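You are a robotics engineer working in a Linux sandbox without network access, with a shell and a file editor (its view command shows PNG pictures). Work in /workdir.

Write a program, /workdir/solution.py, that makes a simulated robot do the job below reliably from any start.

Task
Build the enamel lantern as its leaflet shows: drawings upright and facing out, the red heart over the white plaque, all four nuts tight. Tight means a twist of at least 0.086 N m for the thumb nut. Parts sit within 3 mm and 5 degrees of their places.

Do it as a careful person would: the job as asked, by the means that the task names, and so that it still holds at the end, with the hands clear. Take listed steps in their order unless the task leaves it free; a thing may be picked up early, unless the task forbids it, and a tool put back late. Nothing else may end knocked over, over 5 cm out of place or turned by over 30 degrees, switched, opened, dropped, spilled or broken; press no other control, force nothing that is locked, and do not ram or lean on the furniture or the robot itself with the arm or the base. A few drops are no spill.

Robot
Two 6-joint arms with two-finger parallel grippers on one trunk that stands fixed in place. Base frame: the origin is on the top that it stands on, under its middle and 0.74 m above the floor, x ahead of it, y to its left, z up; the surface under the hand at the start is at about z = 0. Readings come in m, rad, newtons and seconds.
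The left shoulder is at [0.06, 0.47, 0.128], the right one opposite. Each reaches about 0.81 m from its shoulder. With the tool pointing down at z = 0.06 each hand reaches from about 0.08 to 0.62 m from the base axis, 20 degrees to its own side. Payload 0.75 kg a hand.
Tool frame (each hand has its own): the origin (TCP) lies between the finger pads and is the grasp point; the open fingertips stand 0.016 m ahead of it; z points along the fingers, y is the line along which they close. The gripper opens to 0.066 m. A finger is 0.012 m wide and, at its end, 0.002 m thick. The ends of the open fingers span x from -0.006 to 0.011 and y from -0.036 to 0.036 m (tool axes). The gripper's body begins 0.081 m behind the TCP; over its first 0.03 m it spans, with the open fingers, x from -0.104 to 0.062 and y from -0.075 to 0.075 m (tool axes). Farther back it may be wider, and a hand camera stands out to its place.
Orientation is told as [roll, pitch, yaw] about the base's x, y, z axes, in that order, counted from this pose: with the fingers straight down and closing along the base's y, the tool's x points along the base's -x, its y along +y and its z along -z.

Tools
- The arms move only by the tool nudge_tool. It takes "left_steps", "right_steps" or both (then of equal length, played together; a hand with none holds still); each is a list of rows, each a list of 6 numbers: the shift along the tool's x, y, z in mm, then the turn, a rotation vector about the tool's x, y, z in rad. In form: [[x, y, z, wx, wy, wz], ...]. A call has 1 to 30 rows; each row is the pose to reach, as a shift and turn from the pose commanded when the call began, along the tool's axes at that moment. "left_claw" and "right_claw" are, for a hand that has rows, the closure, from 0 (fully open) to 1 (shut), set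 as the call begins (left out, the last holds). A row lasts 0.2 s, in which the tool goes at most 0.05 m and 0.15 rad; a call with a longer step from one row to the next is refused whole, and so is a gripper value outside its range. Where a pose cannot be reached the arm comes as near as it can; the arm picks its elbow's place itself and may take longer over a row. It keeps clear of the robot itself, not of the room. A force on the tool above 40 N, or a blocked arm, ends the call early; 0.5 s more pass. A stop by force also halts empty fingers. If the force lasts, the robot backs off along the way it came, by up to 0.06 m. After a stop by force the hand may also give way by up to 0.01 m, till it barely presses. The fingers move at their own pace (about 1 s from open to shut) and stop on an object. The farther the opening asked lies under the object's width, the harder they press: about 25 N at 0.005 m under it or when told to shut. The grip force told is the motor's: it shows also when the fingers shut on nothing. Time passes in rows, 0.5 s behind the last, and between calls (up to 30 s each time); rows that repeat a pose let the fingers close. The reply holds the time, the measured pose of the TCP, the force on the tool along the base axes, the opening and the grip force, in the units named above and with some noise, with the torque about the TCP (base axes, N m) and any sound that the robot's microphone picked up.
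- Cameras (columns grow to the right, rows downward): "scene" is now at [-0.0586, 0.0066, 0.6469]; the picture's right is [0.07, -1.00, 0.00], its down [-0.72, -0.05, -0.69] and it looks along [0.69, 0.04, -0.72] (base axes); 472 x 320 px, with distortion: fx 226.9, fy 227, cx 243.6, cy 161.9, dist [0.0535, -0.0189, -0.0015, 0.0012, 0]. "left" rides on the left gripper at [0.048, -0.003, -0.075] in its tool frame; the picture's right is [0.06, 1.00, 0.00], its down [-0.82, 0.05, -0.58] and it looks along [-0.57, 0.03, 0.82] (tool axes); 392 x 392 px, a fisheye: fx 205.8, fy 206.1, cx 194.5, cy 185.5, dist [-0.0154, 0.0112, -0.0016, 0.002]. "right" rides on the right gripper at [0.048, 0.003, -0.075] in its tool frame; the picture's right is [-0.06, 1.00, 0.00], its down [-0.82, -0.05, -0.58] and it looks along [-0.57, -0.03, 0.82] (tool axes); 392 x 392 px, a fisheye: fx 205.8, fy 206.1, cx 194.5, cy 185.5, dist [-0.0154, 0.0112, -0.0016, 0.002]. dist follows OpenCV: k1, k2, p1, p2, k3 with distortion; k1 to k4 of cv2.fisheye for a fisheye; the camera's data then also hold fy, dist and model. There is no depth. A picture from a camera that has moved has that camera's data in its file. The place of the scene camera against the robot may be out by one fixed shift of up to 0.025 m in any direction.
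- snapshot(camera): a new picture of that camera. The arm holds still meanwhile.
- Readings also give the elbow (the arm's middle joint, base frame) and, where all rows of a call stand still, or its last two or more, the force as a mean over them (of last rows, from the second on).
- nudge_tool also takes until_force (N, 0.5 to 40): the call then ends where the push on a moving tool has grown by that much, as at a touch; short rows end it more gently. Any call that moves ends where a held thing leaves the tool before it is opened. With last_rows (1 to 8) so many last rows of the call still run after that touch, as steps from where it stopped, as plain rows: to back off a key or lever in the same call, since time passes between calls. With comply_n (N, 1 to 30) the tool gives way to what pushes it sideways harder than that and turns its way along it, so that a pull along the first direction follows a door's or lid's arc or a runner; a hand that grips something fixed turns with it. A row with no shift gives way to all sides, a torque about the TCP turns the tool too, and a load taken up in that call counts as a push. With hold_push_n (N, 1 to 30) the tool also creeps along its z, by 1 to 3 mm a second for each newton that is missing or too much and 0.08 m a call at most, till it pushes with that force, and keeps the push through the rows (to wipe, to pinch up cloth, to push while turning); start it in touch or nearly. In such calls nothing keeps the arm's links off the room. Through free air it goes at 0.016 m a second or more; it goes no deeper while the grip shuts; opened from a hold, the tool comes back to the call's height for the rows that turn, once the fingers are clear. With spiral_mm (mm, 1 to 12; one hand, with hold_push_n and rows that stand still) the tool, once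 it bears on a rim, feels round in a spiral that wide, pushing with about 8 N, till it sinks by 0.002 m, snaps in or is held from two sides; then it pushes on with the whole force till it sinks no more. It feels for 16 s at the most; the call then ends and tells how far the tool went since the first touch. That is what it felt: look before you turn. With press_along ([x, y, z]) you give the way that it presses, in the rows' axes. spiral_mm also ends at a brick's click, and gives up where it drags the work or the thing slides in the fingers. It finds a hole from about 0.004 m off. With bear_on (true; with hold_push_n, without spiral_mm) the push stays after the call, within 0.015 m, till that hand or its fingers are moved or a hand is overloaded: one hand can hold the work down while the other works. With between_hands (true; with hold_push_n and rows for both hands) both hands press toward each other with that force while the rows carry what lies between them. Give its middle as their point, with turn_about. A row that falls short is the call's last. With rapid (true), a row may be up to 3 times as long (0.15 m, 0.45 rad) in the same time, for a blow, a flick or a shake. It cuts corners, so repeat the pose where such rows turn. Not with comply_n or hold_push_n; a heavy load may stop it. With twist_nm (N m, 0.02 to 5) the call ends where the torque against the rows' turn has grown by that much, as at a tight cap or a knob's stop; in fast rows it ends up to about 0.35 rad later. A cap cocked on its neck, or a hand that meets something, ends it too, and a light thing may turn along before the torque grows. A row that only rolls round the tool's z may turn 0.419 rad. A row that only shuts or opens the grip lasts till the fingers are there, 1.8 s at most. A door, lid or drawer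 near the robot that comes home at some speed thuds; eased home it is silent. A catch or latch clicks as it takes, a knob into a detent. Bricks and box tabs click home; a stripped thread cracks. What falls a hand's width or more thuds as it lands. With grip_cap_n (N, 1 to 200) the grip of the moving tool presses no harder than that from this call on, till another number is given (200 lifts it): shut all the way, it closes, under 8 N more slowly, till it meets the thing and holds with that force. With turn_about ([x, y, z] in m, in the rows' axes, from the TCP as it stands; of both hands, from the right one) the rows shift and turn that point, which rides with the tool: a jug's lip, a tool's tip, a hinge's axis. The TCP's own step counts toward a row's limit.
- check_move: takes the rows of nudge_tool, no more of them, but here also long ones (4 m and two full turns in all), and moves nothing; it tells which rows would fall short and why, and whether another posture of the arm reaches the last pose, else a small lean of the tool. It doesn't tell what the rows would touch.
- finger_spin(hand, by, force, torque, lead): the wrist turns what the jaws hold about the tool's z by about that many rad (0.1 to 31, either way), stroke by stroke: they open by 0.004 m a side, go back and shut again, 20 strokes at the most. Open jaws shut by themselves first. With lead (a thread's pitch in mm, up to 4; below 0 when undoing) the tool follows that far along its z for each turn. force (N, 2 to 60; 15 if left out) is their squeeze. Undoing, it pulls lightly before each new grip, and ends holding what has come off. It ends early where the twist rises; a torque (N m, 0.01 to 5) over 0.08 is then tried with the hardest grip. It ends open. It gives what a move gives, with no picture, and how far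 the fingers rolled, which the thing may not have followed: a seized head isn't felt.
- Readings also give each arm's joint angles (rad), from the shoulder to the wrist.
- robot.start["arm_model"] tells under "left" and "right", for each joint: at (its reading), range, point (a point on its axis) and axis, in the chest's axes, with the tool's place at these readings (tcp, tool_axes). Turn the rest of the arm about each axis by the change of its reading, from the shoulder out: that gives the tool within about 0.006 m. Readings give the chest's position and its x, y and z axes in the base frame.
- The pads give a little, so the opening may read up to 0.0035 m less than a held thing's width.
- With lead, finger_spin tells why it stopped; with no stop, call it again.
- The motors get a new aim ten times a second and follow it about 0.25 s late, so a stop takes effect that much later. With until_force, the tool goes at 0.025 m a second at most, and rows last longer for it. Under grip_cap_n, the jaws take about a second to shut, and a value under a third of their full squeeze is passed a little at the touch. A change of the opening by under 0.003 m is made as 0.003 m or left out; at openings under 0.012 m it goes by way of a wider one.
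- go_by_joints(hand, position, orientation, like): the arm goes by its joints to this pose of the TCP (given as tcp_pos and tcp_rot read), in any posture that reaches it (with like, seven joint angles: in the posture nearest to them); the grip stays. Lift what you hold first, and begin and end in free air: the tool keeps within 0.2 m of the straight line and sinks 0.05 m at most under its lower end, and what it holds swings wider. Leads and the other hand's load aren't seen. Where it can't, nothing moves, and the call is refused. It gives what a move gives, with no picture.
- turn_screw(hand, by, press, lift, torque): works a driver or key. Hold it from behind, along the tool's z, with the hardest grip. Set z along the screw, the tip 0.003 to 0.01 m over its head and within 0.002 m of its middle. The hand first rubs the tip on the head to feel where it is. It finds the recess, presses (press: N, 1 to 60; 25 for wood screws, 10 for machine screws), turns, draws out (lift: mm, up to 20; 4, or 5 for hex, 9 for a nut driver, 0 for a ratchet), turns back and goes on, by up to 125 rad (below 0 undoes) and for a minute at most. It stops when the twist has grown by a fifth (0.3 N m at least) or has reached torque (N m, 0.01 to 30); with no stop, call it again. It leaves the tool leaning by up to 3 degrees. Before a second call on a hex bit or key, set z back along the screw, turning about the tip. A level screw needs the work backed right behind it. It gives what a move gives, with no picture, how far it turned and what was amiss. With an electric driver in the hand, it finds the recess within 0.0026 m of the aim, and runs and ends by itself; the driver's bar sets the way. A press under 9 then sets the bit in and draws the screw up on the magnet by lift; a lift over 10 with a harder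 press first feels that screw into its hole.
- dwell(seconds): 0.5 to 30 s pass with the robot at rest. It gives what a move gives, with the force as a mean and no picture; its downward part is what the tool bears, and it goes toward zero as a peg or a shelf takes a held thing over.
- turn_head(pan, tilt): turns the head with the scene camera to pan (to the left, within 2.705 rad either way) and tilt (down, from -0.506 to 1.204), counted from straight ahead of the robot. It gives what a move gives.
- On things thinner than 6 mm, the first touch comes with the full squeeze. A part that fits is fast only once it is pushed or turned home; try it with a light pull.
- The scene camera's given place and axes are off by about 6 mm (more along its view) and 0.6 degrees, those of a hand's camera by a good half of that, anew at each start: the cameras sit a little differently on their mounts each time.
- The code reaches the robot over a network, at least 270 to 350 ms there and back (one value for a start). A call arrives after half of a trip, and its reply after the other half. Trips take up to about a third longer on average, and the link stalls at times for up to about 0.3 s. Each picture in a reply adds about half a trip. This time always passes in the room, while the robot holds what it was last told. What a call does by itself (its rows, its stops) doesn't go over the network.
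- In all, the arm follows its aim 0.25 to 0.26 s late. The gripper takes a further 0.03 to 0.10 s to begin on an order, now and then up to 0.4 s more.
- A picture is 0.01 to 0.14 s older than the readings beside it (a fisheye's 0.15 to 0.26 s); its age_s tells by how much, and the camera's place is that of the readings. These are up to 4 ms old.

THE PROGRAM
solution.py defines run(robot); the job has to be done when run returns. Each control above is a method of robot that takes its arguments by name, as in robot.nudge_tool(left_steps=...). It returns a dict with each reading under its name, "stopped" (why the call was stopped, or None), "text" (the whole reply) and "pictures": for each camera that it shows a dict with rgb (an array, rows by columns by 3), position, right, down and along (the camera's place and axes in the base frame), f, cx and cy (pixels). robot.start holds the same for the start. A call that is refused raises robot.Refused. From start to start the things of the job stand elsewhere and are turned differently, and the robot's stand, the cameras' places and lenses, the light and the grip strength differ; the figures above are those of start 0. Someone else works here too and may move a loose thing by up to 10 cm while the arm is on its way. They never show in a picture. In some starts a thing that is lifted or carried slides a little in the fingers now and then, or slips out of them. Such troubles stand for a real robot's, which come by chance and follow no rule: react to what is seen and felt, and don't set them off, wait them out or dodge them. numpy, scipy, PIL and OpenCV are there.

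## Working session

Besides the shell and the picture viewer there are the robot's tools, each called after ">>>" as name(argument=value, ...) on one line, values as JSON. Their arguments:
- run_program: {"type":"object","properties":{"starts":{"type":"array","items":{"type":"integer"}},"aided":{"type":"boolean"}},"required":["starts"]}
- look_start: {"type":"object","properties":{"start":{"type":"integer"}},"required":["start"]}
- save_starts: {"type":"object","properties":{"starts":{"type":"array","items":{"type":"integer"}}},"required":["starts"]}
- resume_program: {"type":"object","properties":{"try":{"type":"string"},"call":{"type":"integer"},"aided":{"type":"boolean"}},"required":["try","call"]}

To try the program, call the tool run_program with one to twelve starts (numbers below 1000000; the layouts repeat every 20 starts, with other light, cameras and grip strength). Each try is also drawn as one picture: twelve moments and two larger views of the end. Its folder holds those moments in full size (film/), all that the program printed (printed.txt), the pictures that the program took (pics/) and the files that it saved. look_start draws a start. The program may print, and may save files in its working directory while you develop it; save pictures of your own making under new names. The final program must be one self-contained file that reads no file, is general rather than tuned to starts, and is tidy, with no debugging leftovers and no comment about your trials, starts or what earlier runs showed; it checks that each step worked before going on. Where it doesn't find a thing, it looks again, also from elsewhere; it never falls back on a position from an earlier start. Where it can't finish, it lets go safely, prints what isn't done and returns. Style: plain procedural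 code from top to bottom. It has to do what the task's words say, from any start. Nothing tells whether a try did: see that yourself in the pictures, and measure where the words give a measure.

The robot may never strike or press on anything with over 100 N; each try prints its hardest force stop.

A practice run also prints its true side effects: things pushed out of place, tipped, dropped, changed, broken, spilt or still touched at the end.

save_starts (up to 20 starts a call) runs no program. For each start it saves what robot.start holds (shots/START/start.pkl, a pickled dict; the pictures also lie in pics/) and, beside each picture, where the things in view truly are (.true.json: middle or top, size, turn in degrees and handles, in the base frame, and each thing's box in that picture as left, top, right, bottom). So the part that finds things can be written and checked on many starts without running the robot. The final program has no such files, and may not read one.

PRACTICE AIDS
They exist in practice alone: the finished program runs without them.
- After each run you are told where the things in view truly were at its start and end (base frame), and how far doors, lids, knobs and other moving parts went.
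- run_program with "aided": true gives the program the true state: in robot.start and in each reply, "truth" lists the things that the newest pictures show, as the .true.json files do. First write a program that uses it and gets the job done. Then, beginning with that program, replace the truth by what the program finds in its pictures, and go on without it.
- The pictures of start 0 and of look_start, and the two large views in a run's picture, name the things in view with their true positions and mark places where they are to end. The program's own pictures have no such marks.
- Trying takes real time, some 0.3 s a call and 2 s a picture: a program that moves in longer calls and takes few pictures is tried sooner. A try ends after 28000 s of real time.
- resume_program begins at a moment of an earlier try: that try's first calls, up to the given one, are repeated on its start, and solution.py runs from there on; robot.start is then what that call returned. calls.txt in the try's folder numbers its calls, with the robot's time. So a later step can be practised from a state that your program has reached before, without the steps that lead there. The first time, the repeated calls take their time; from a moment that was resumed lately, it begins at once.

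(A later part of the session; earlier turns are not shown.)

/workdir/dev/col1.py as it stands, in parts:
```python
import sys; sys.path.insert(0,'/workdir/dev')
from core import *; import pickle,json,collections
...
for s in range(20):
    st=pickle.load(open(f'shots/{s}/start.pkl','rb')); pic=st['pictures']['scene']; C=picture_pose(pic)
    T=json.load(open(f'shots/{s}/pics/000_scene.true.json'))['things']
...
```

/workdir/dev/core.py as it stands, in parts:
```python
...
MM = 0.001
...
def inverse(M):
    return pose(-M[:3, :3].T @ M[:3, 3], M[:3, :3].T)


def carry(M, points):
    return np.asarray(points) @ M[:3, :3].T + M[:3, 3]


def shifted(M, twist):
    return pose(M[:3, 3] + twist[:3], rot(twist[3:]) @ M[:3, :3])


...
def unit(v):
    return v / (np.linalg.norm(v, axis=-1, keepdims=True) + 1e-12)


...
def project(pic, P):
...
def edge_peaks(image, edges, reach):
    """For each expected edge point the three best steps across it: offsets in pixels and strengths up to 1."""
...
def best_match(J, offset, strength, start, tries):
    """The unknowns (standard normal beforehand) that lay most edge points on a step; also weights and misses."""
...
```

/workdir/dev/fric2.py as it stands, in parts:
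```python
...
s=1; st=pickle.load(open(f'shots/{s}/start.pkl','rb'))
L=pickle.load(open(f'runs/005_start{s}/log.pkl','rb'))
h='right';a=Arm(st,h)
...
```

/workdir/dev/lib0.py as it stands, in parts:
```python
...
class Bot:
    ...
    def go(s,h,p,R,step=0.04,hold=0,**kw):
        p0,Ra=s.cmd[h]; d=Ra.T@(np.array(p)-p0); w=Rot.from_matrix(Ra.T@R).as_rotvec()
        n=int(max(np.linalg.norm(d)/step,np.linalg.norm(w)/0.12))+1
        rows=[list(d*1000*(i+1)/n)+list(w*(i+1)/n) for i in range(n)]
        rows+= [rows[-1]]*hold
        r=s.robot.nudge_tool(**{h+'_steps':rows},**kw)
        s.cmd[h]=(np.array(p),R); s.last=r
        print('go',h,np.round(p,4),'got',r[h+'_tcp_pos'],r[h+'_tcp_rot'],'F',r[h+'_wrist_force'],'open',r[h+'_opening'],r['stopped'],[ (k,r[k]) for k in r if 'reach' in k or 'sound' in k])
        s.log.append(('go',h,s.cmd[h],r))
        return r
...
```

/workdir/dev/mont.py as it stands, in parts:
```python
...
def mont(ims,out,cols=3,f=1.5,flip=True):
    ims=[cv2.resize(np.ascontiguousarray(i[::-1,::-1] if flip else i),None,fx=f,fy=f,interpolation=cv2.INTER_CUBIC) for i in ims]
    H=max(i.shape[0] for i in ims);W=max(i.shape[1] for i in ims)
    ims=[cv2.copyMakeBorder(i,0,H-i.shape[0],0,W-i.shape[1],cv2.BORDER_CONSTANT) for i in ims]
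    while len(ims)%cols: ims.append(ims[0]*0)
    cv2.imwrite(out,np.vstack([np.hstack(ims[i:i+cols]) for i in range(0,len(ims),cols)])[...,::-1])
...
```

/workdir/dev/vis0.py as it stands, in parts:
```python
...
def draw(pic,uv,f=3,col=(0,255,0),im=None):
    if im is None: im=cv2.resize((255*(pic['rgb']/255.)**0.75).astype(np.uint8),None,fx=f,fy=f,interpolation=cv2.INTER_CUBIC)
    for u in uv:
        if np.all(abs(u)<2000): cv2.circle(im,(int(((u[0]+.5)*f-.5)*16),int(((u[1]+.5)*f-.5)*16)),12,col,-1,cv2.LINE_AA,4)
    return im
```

View /workdir/tmp/a.png

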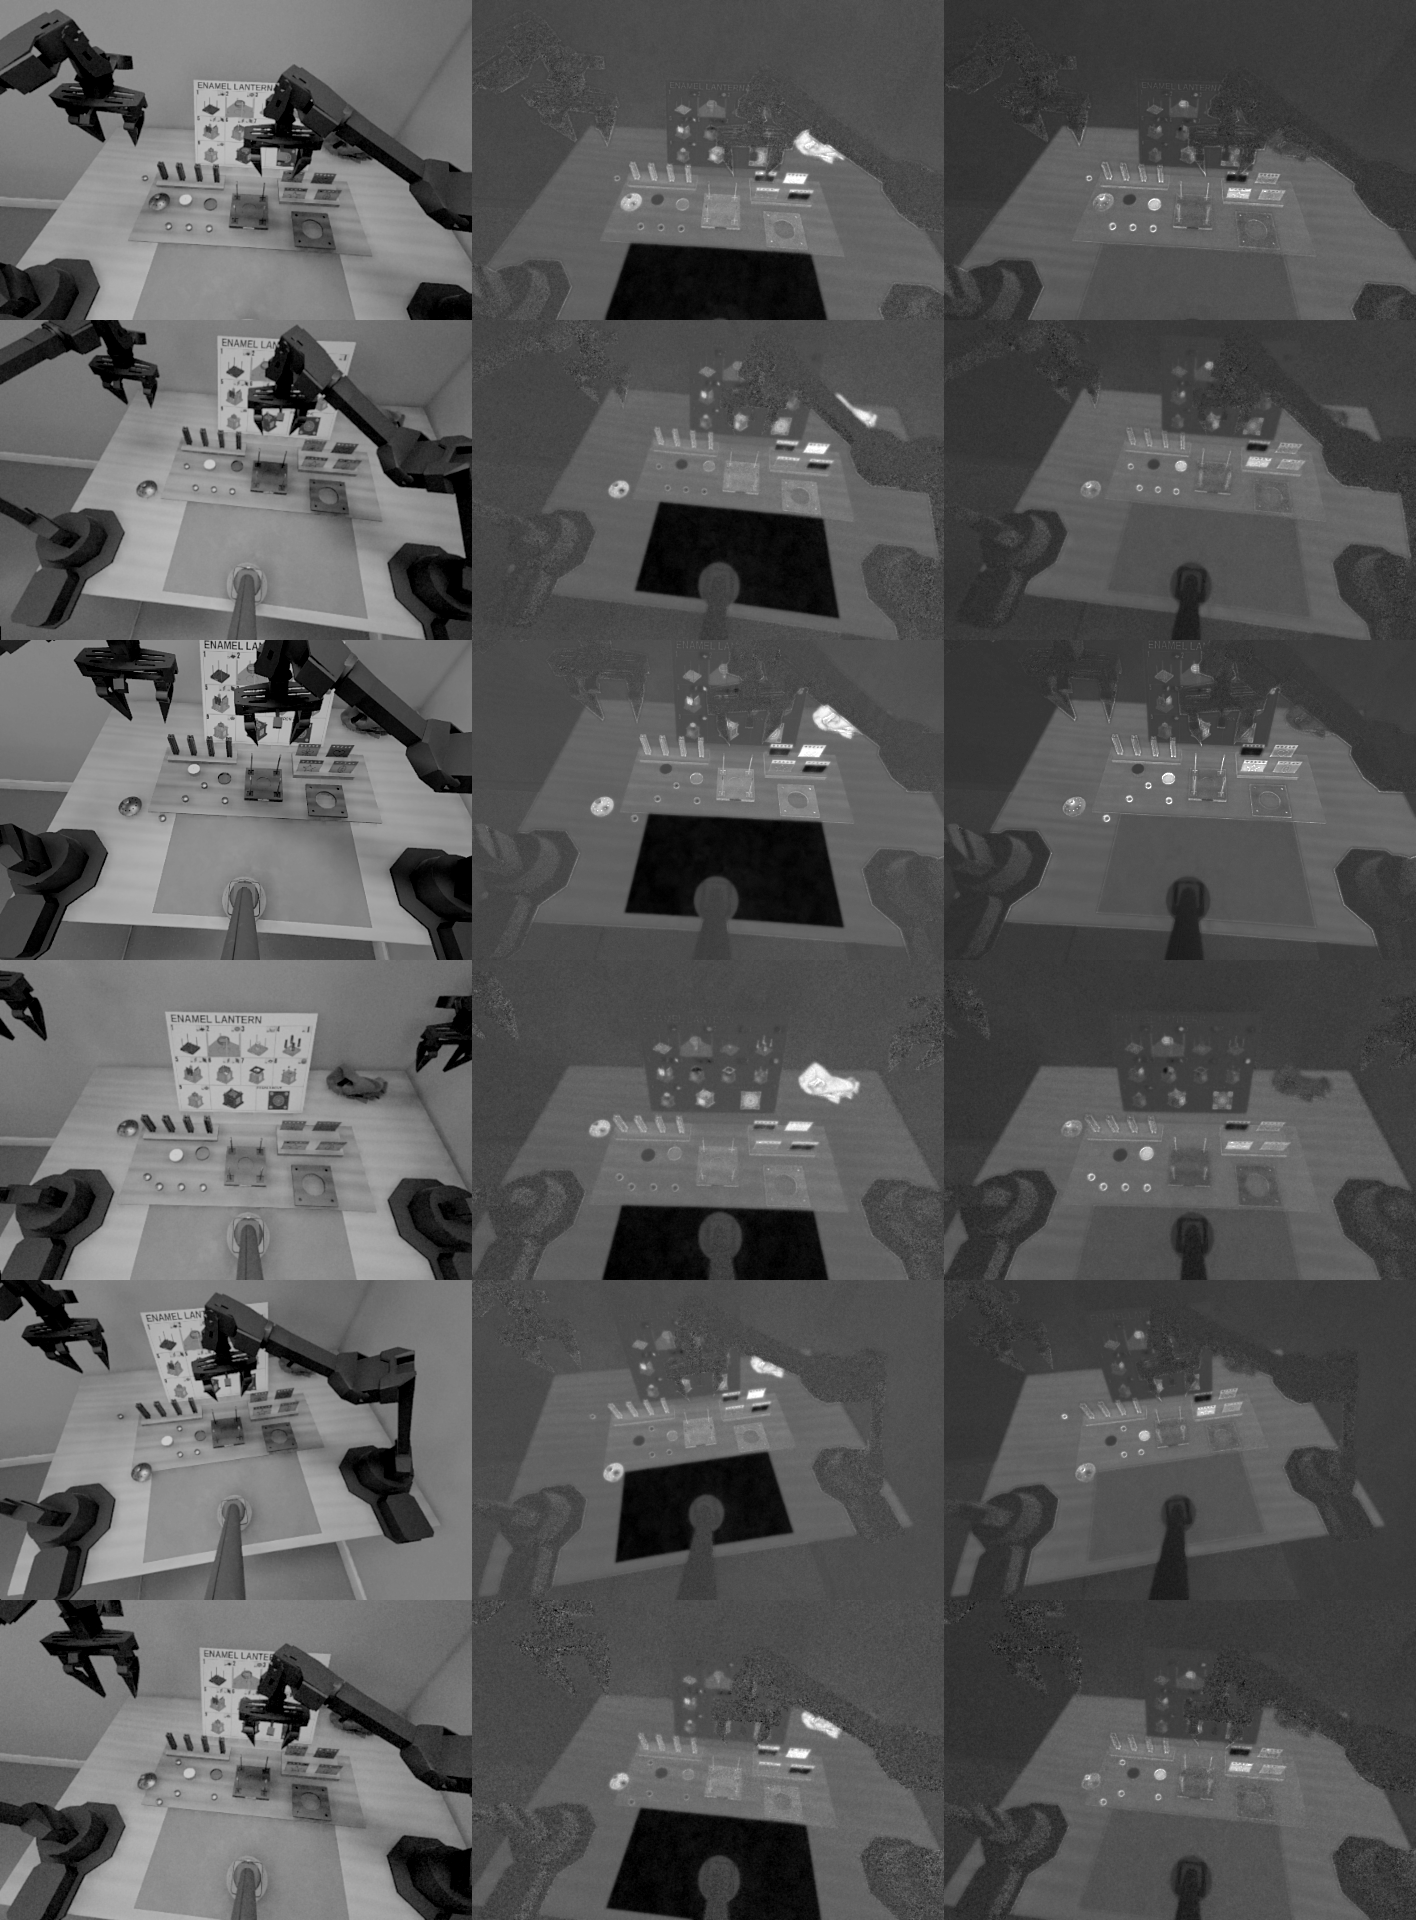

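```bash
cd /workdir; cat > dev/fing2.py <<'E'
import sys; sys.path.insert(0,'/workdir/dev')
from core import *; from mont import *; from fing1 import NOM; from vis0 import draw
from scipy.optimize import least_squares
np.set_printoptions(precision=2,suppress=True,linewidth=200)
KN={(1,'left'):[-2.2,-0.1,4.0,-3.7,-6,.3],(1,'right'):[2.3,-2,-4.4,-1,-.1,-.4],(4,'left'):[7.9,-.1,-5.2,-10.1,4.4,0],(4,'right'):[-3.7,-2.9,1.7,-3.8,0,0],(9,'left'):[-2.2,.6,-.3,.9,-1.2,0],(9,'right'):[.4,2.7,5.8,-.6,1,-.8]}
D=[]
for s in range(20):
    st=pickle.load(open(f'shots/{s}/start.pkl','rb'))
    for h in('left','right'): D.append(dict(k=(s,h),pic=st['pictures'][h],op=st[h+'_opening']))
for s in(1,4,9):
    L=pickle.load(open(f'runs/005_start{s}/log.pkl','rb'))
    for a,b in zip(L,L[1:]):
        if b[0]=='snap' and b[2]=='finger' and a[3][b[1]+'_opening']>.012: D.append(dict(k=(s,b[1]),pic=b[3]['pictures'][b[1]],op=a[3][b[1]+'_opening']))
V=np.array([[-.8,.5,16],[8.9,.3,15],[-27.6,8.2,-52.6],[9,2.3,15],[20,22,-37]])
E=[(0,1,4,.2,.8,-1),(0,2,30,.05,.85,1),(3,4,30,.06,.9,-1)]
def pts(V,op):
    P=[];T=[]
    for sg in(1,-1):
        for a,b,n,t0,t1,pol in E:
            p=(V[a]+np.outer(np.linspace(t0,t1,n),V[b]-V[a]))*MM+[0,op/2,0]; P.append(p*[1,sg,1]); T.append(np.tile(unit(V[b]-V[a])*[1,sg,1]*pol*sg,(n,1)))
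    return np.vstack(P),np.vstack(T)
def uvs(d,V,m):
    C=inverse(shifted(NOM[d['k'][1]],m*MM)); P,T=pts(V,d['op']); u=project(d['pic'],carry(C,P)); t=unit(project(d['pic'],carry(C,P+1e-5*T))-u); return u,t[:,::-1]*[-1,1]
M={d['k']:np.array(KN.get(d['k'],np.zeros(6)),float) for d in D}
sig=np.array([3,3,3.5,4,4,4.])
def meas(d,L,tries):
    m=M[d['k']]; u,n=uvs(d,V,m); img=cv2.GaussianBlur(d['pic']['rgb'].astype(np.float32),(0,0),.6)
    off,stt=edge_peaks(img,dict(uv=u,normal=n,step=np.full((len(u),3),.577),weight=np.ones(len(u))),L)
    J=np.array([((uvs(d,V,m+.01*e)[0]-u)*n).sum(1)/.01 for e in np.eye(6)]).T
    x,w,r,top=best_match(J*sig,off+(J@m)[:,None],stt,m/sig,tries); M[d['k']]=x*sig
    d.update(q=u+n*(r+J@(x*sig-m))[:,None],n=n,w=np.sqrt(w),r=r)
for d in D:
    if d['op']>.06:
        for L,t in((25,300),(8,100)): meas(d,L,t)
K=list(M)
for it in range(4):
    for d in D: meas(d,3,0)
    def res(x):
        W=V+x[:15].reshape(5,3); ms=x[15:].reshape(-1,6); out=[x[:15]/np.array([3,3,.05,3,3,3,3,3,.01,3,3,.01,3,3,.01])]
        for k,m in zip(K,ms): out.append((m-KN[k])/[.4,.4,1,1,1,3] if k in KN else m/sig)
        for d in D: out.append(((uvs(d,W,ms[K.index(d['k'])])[0]-d['q'])*d['n']).sum(1)*d['w'])
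        return np.concatenate(out)
    x=np.r_[np.zeros(15),np.concatenate([M[k] for k in K])]; r0=res(x); J=np.array([(res(x+.01*e)-r0)/.01 for e in np.eye(len(x))]).T
    x-=np.linalg.lstsq(J,r0,rcond=None)[0]; V=V+x[:15].reshape(5,3); M=dict(zip(K,x[15:].reshape(-1,6)))
    print(V.ravel(),np.median([np.median(abs(d['r'])) for d in D]))
for k in KN: print(k,M[k],KN[k])
A=np.array(list(M.values())); print(A.mean(0),A.std(0),abs(A).max(0)); print([round(float(np.mean(abs(d['r'])<.5)),2) for d in D])
pickle.dump((D,V,M),open('tmp/fing2.pkl','wb'))
mont([draw(D[i]['pic'],uvs(D[i],V,M[D[i]['k']])[0],3) for i in(0,41,43,47)],'tmp/a.png',cols=2,f=.8,flip=False)
E
time python3 dev/fing2.py
```

```text
[ -1.35   0.05  15.99   8.83   0.17  15.8  -26.83   7.26 -52.6    8.55   2.12  15.    19.07  24.19 -37.  ] 0.12830547396498027
[ -1.33  -0.02  15.98   8.98  -0.05  15.47 -26.02   6.83 -52.6    8.58   2.12  15.    18.94  24.91 -37.  ] 0.09863617805120817
[ -1.37  -0.01  15.96   9.11  -0.02  15.54 -25.92   6.77 -52.6    8.58   2.08  15.    18.91  24.98 -37.  ] 0.09403864657239691
[ -1.38   0.    15.95   9.25  -0.    15.58 -25.9    6.76 -52.6    8.59   2.04  15.    18.91  24.98 -37.  ] 0.0917663857645376
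(1, 'left') [-2.64 -0.54  6.57 -3.86 -5.65 -2.27] [-2.2, -0.1, 4.0, -3.7, -6, 0.3]
(1, 'right') [ 2.53 -2.05 -5.14 -1.04  0.28  4.81] [2.3, -2, -4.4, -1, -0.1, -0.4]
(4, 'left') [  7.6   -0.32  -4.03 -10.03   4.49  -2.17] [7.9, -0.1, -5.2, -10.1, 4.4, 0]
(4, 'right') [-3.33 -3.19  0.51 -3.58  0.12  2.63] [-3.7, -2.9, 1.7, -3.8, 0, 0]
(9, 'left') [-2.45  0.19  1.97  0.39 -1.09 -1.97] [-2.2, 0.6, -0.3, 0.9, -1.2, 0]
(9, 'right') [ 0.66  2.39  5.19 -0.15  1.26 -0.38] [0.4, 2.7, 5.8, -0.6, 1, -0.8]
[ 0.23 -0.14  0.56 -0.93 -0.44  0.07] [3.07 1.63 3.56 2.29 1.68 2.49] [ 7.6   4.44  8.06 10.03  5.65  7.04]
[0.98, 0.96, 1.0, 0.95, 0.98, 0.97, 0.96, 0.92, 0.97, 1.0, 0.99, 0.92, 1.0, 0.91, 0.95, 0.91, 0.95, 0.97, 0.99, 0.99, 0.98, 0.89, 0.95, 0.95, 0.98, 0.98, 0.99, 0.98, 1.0, 0.91, 1.0, 0.98, 0.95, 0.93, 0.98, 0.92, 0.98, 0.97, 0.88, 0.95, 0.97, 0.98, 0.97, 0.98, 0.97, 0.98, 0.93, 0.95, 0.86, 0.91, 0.84, 0.72, 1.0, 0.99, 1.0, 0.95, 0.99, 0.97, 0.98, 1.0, 0.98, 0.96, 0.98, 1.0]
real	0m16.220s
user	0m16.684s
sys	0m0.240s
```

View /workdir/tmp/a.png

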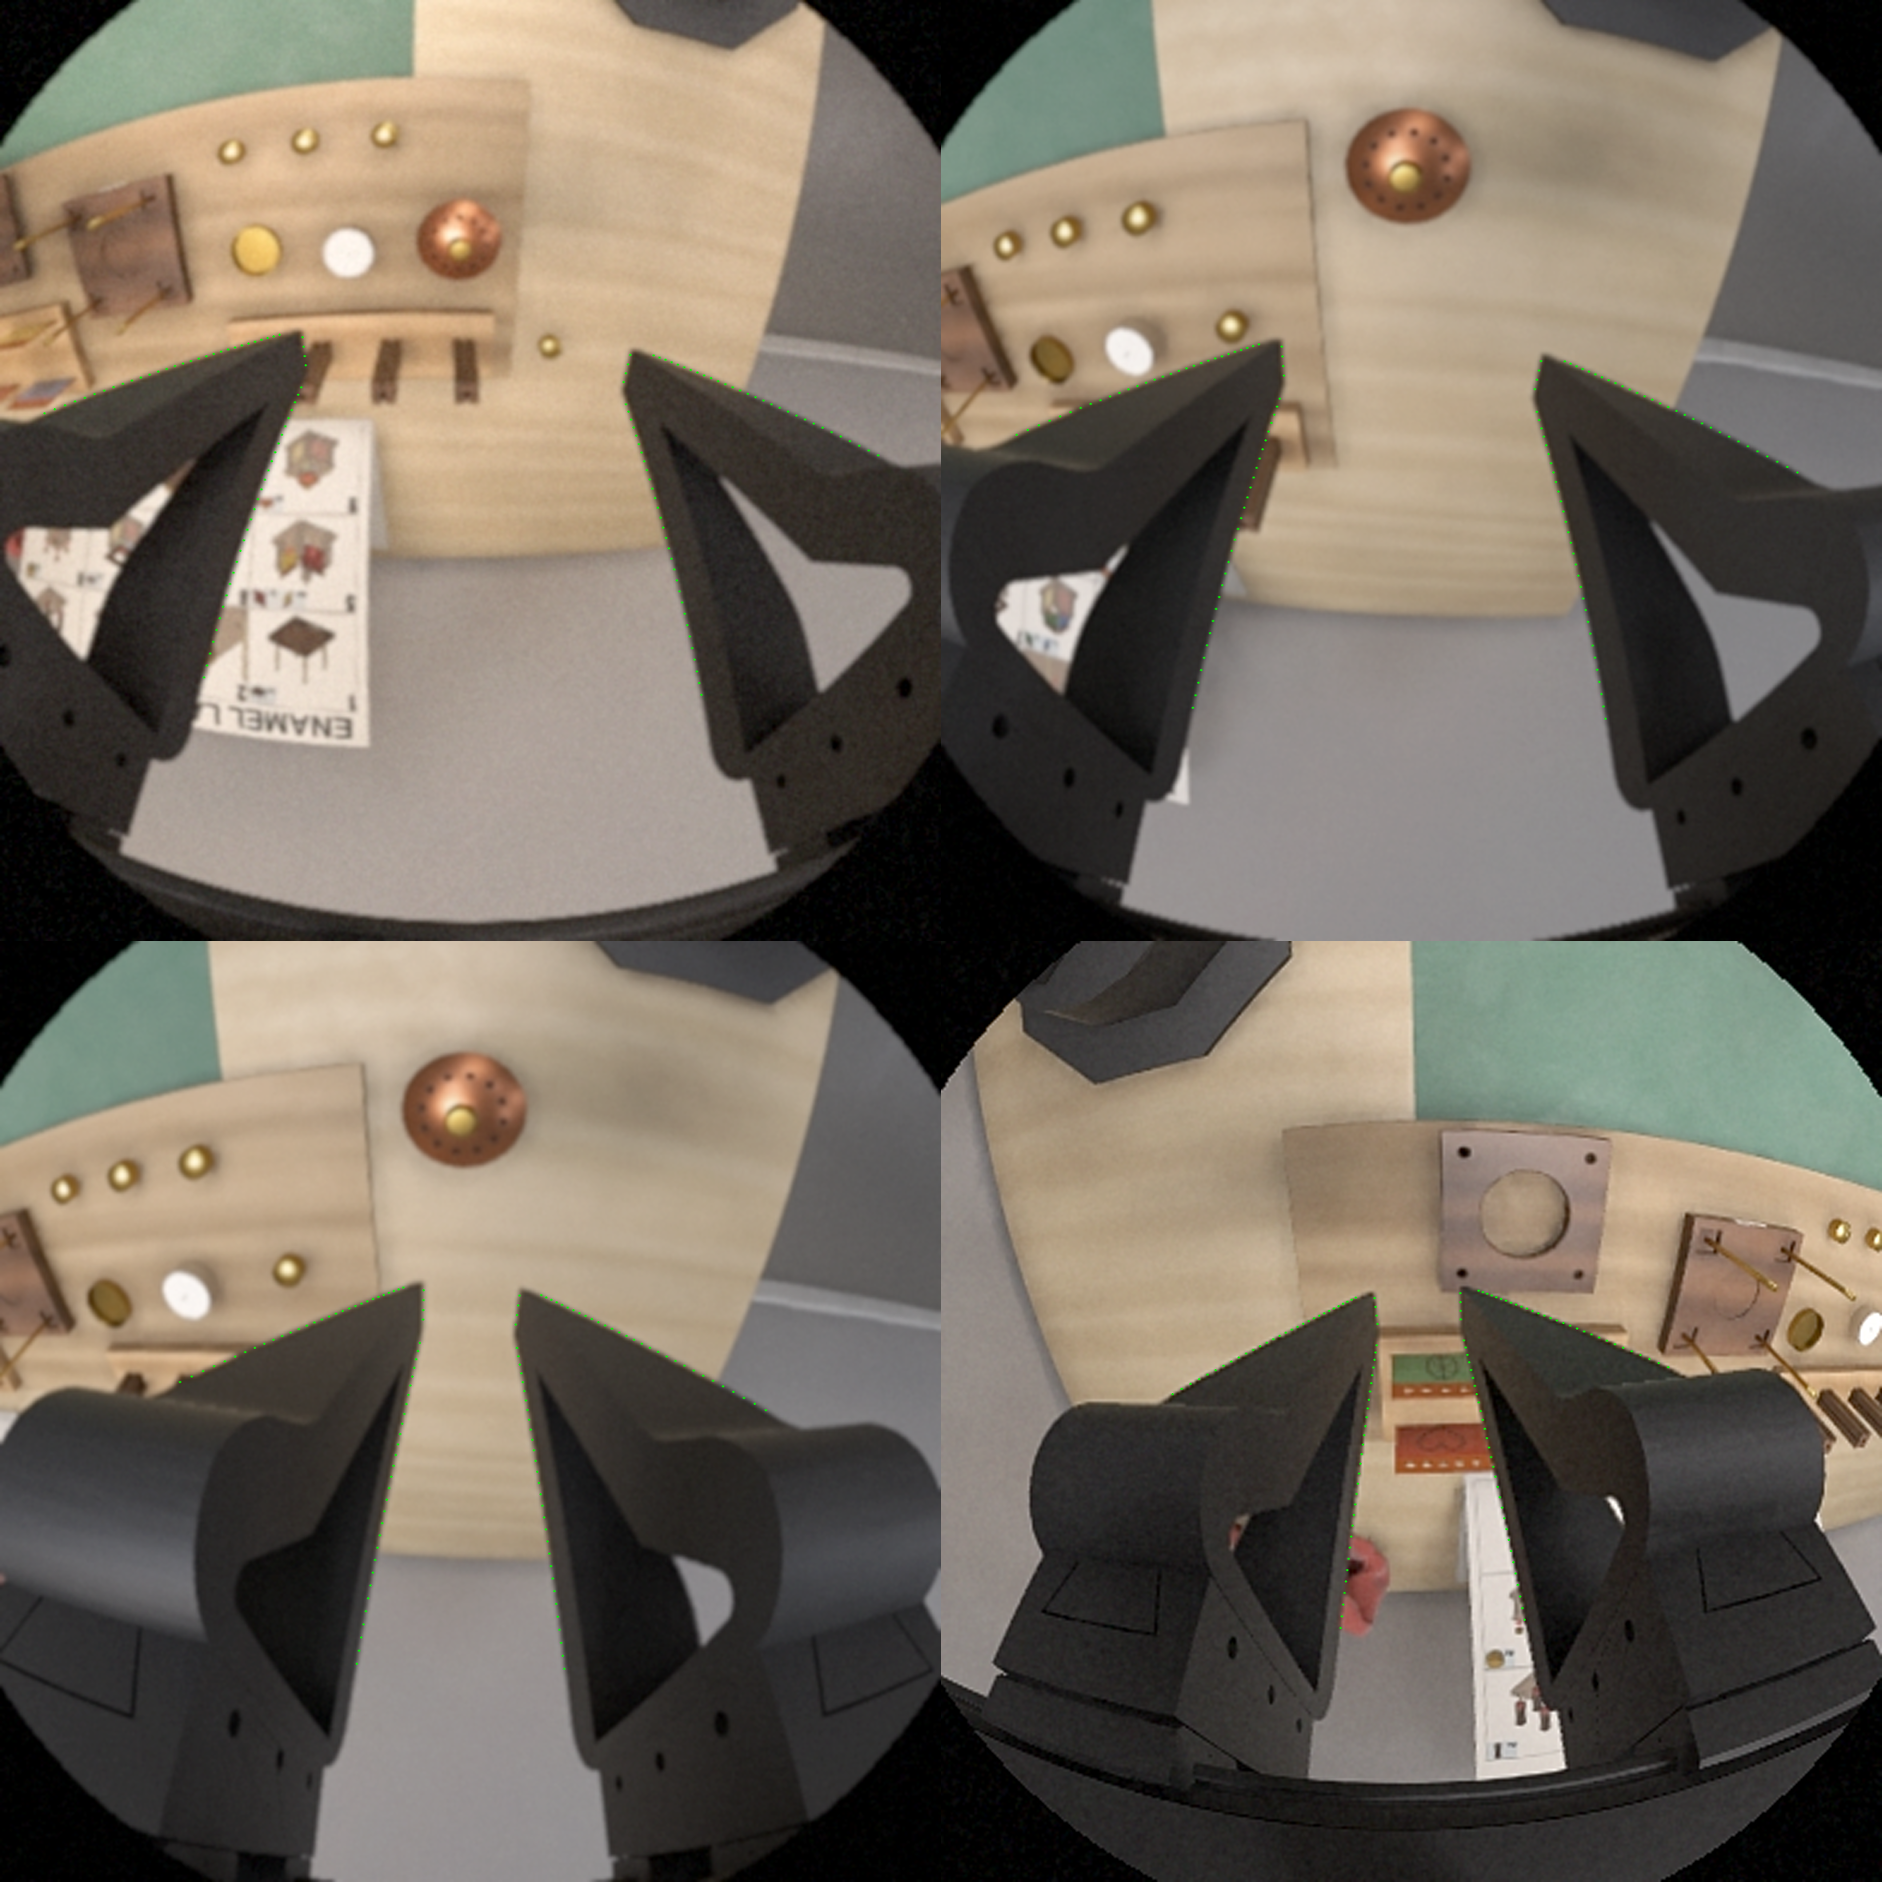

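```bash
cd /workdir; cat > dev/fing3.py <<'E'
import sys; sys.path.insert(0,'/workdir/dev')
from core import *; import pickle
np.set_printoptions(precision=2,suppress=True,linewidth=200)
D,V,M=pickle.load(open('tmp/fing2.pkl','rb'))
s=np.arange(-4,4.1,.5)
for d in D[:12]+D[40::4]:
    k=d['w']>.8; g=(d['q'][k][:,None]+s[:,None]*d['n'][k][:,None]).astype(np.float32)
    p=cv2.remap(d['pic']['rgb'].astype(np.float32).mean(2),g[...,0],g[...,1],cv2.INTER_CUBIC).mean(0)
    print(d['k'],'%.0f %.0f'%(p[0],p[-1]),(p-p[0])/(p[-1]-p[0]))
E
python3 dev/fing3.py
```

```text
(0, 'left') 37 149 [ 0.    0.    0.   -0.    0.01  0.05  0.15  0.3   0.5   0.68  0.84  0.94  1.    1.02  1.02  1.01  1.  ]
(0, 'right') 36 150 [ 0.    0.    0.   -0.01 -0.03 -0.03  0.04  0.23  0.51  0.78  0.97  1.03  1.04  1.02  1.01  1.    1.  ]
(1, 'left') 31 120 [ 0.    0.   -0.   -0.01 -0.    0.03  0.13  0.29  0.5   0.71  0.87  0.97  1.01  1.03  1.02  1.01  1.  ]
(1, 'right') 35 134 [ 0.    0.    0.   -0.01 -0.03 -0.06 -0.04  0.15  0.53  0.9   1.09  1.11  1.06  1.03  1.01  1.    1.  ]
(2, 'left') 31 127 [ 0.    0.   -0.   -0.01 -0.02  0.    0.1   0.28  0.5   0.73  0.9   1.    1.03  1.03  1.02  1.01  1.  ]
(2, 'right') 34 145 [ 0.    0.    0.   -0.01 -0.03 -0.05 -0.    0.18  0.51  0.84  1.03  1.06  1.03  1.01  1.01  1.    1.  ]
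(3, 'left') 43 155 [ 0.    0.    0.   -0.01 -0.03 -0.02  0.06  0.25  0.51  0.78  0.96  1.04  1.05  1.04  1.02  1.01  1.  ]
(3, 'right') 31 130 [ 0.    0.   -0.   -0.01 -0.03 -0.03  0.06  0.25  0.52  0.79  0.98  1.06  1.06  1.04  1.02  1.01  1.  ]
(4, 'left') 39 164 [ 0.    0.    0.   -0.01 -0.03 -0.07 -0.04  0.14  0.53  0.91  1.11  1.11  1.06  1.02  1.    1.    1.  ]
(4, 'right') 37 161 [ 0.    0.   -0.   -0.01 -0.03 -0.04  0.03  0.22  0.5   0.8   0.98  1.04  1.03  1.    1.    1.    1.  ]
(5, 'left') 40 150 [ 0.    0.   -0.   -0.01 -0.03 -0.04  0.03  0.22  0.54  0.86  1.06  1.11  1.1   1.06  1.03  1.01  1.  ]
(5, 'right') 34 147 [ 0.   -0.   -0.01 -0.01  0.01  0.06  0.16  0.3   0.47  0.64  0.78  0.89  0.96  0.99  1.    1.    1.  ]
(1, 'left') 27 124 [ 0.    0.   -0.   -0.01 -0.01  0.03  0.13  0.29  0.5   0.7   0.86  0.97  1.01  1.03  1.02  1.01  1.  ]
(1, 'right') 28 123 [ 0.    0.    0.   -0.   -0.03 -0.05 -0.03  0.16  0.52  0.89  1.08  1.1   1.05  1.02  1.    1.    1.  ]
(4, 'left') 33 151 [ 0.    0.    0.   -0.   -0.03 -0.07 -0.05  0.14  0.53  0.93  1.14  1.16  1.1   1.07  1.05  1.02  1.  ]
(4, 'right') 32 131 [ 0.    0.    0.   -0.01 -0.03 -0.03  0.04  0.23  0.52  0.81  1.01  1.07  1.06  1.03  1.02  1.01  1.  ]
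(9, 'left') 42 171 [ 0.    0.    0.   -0.01 -0.02 -0.02  0.08  0.26  0.51  0.75  0.94  1.03  1.05  1.05  1.03  1.01  1.  ]
(9, 'right') 31 135 [ 0.    0.   -0.   -0.01 -0.03 -0.01  0.08  0.26  0.51  0.75  0.93  1.02  1.05  1.05  1.03  1.01  1.  ]
```

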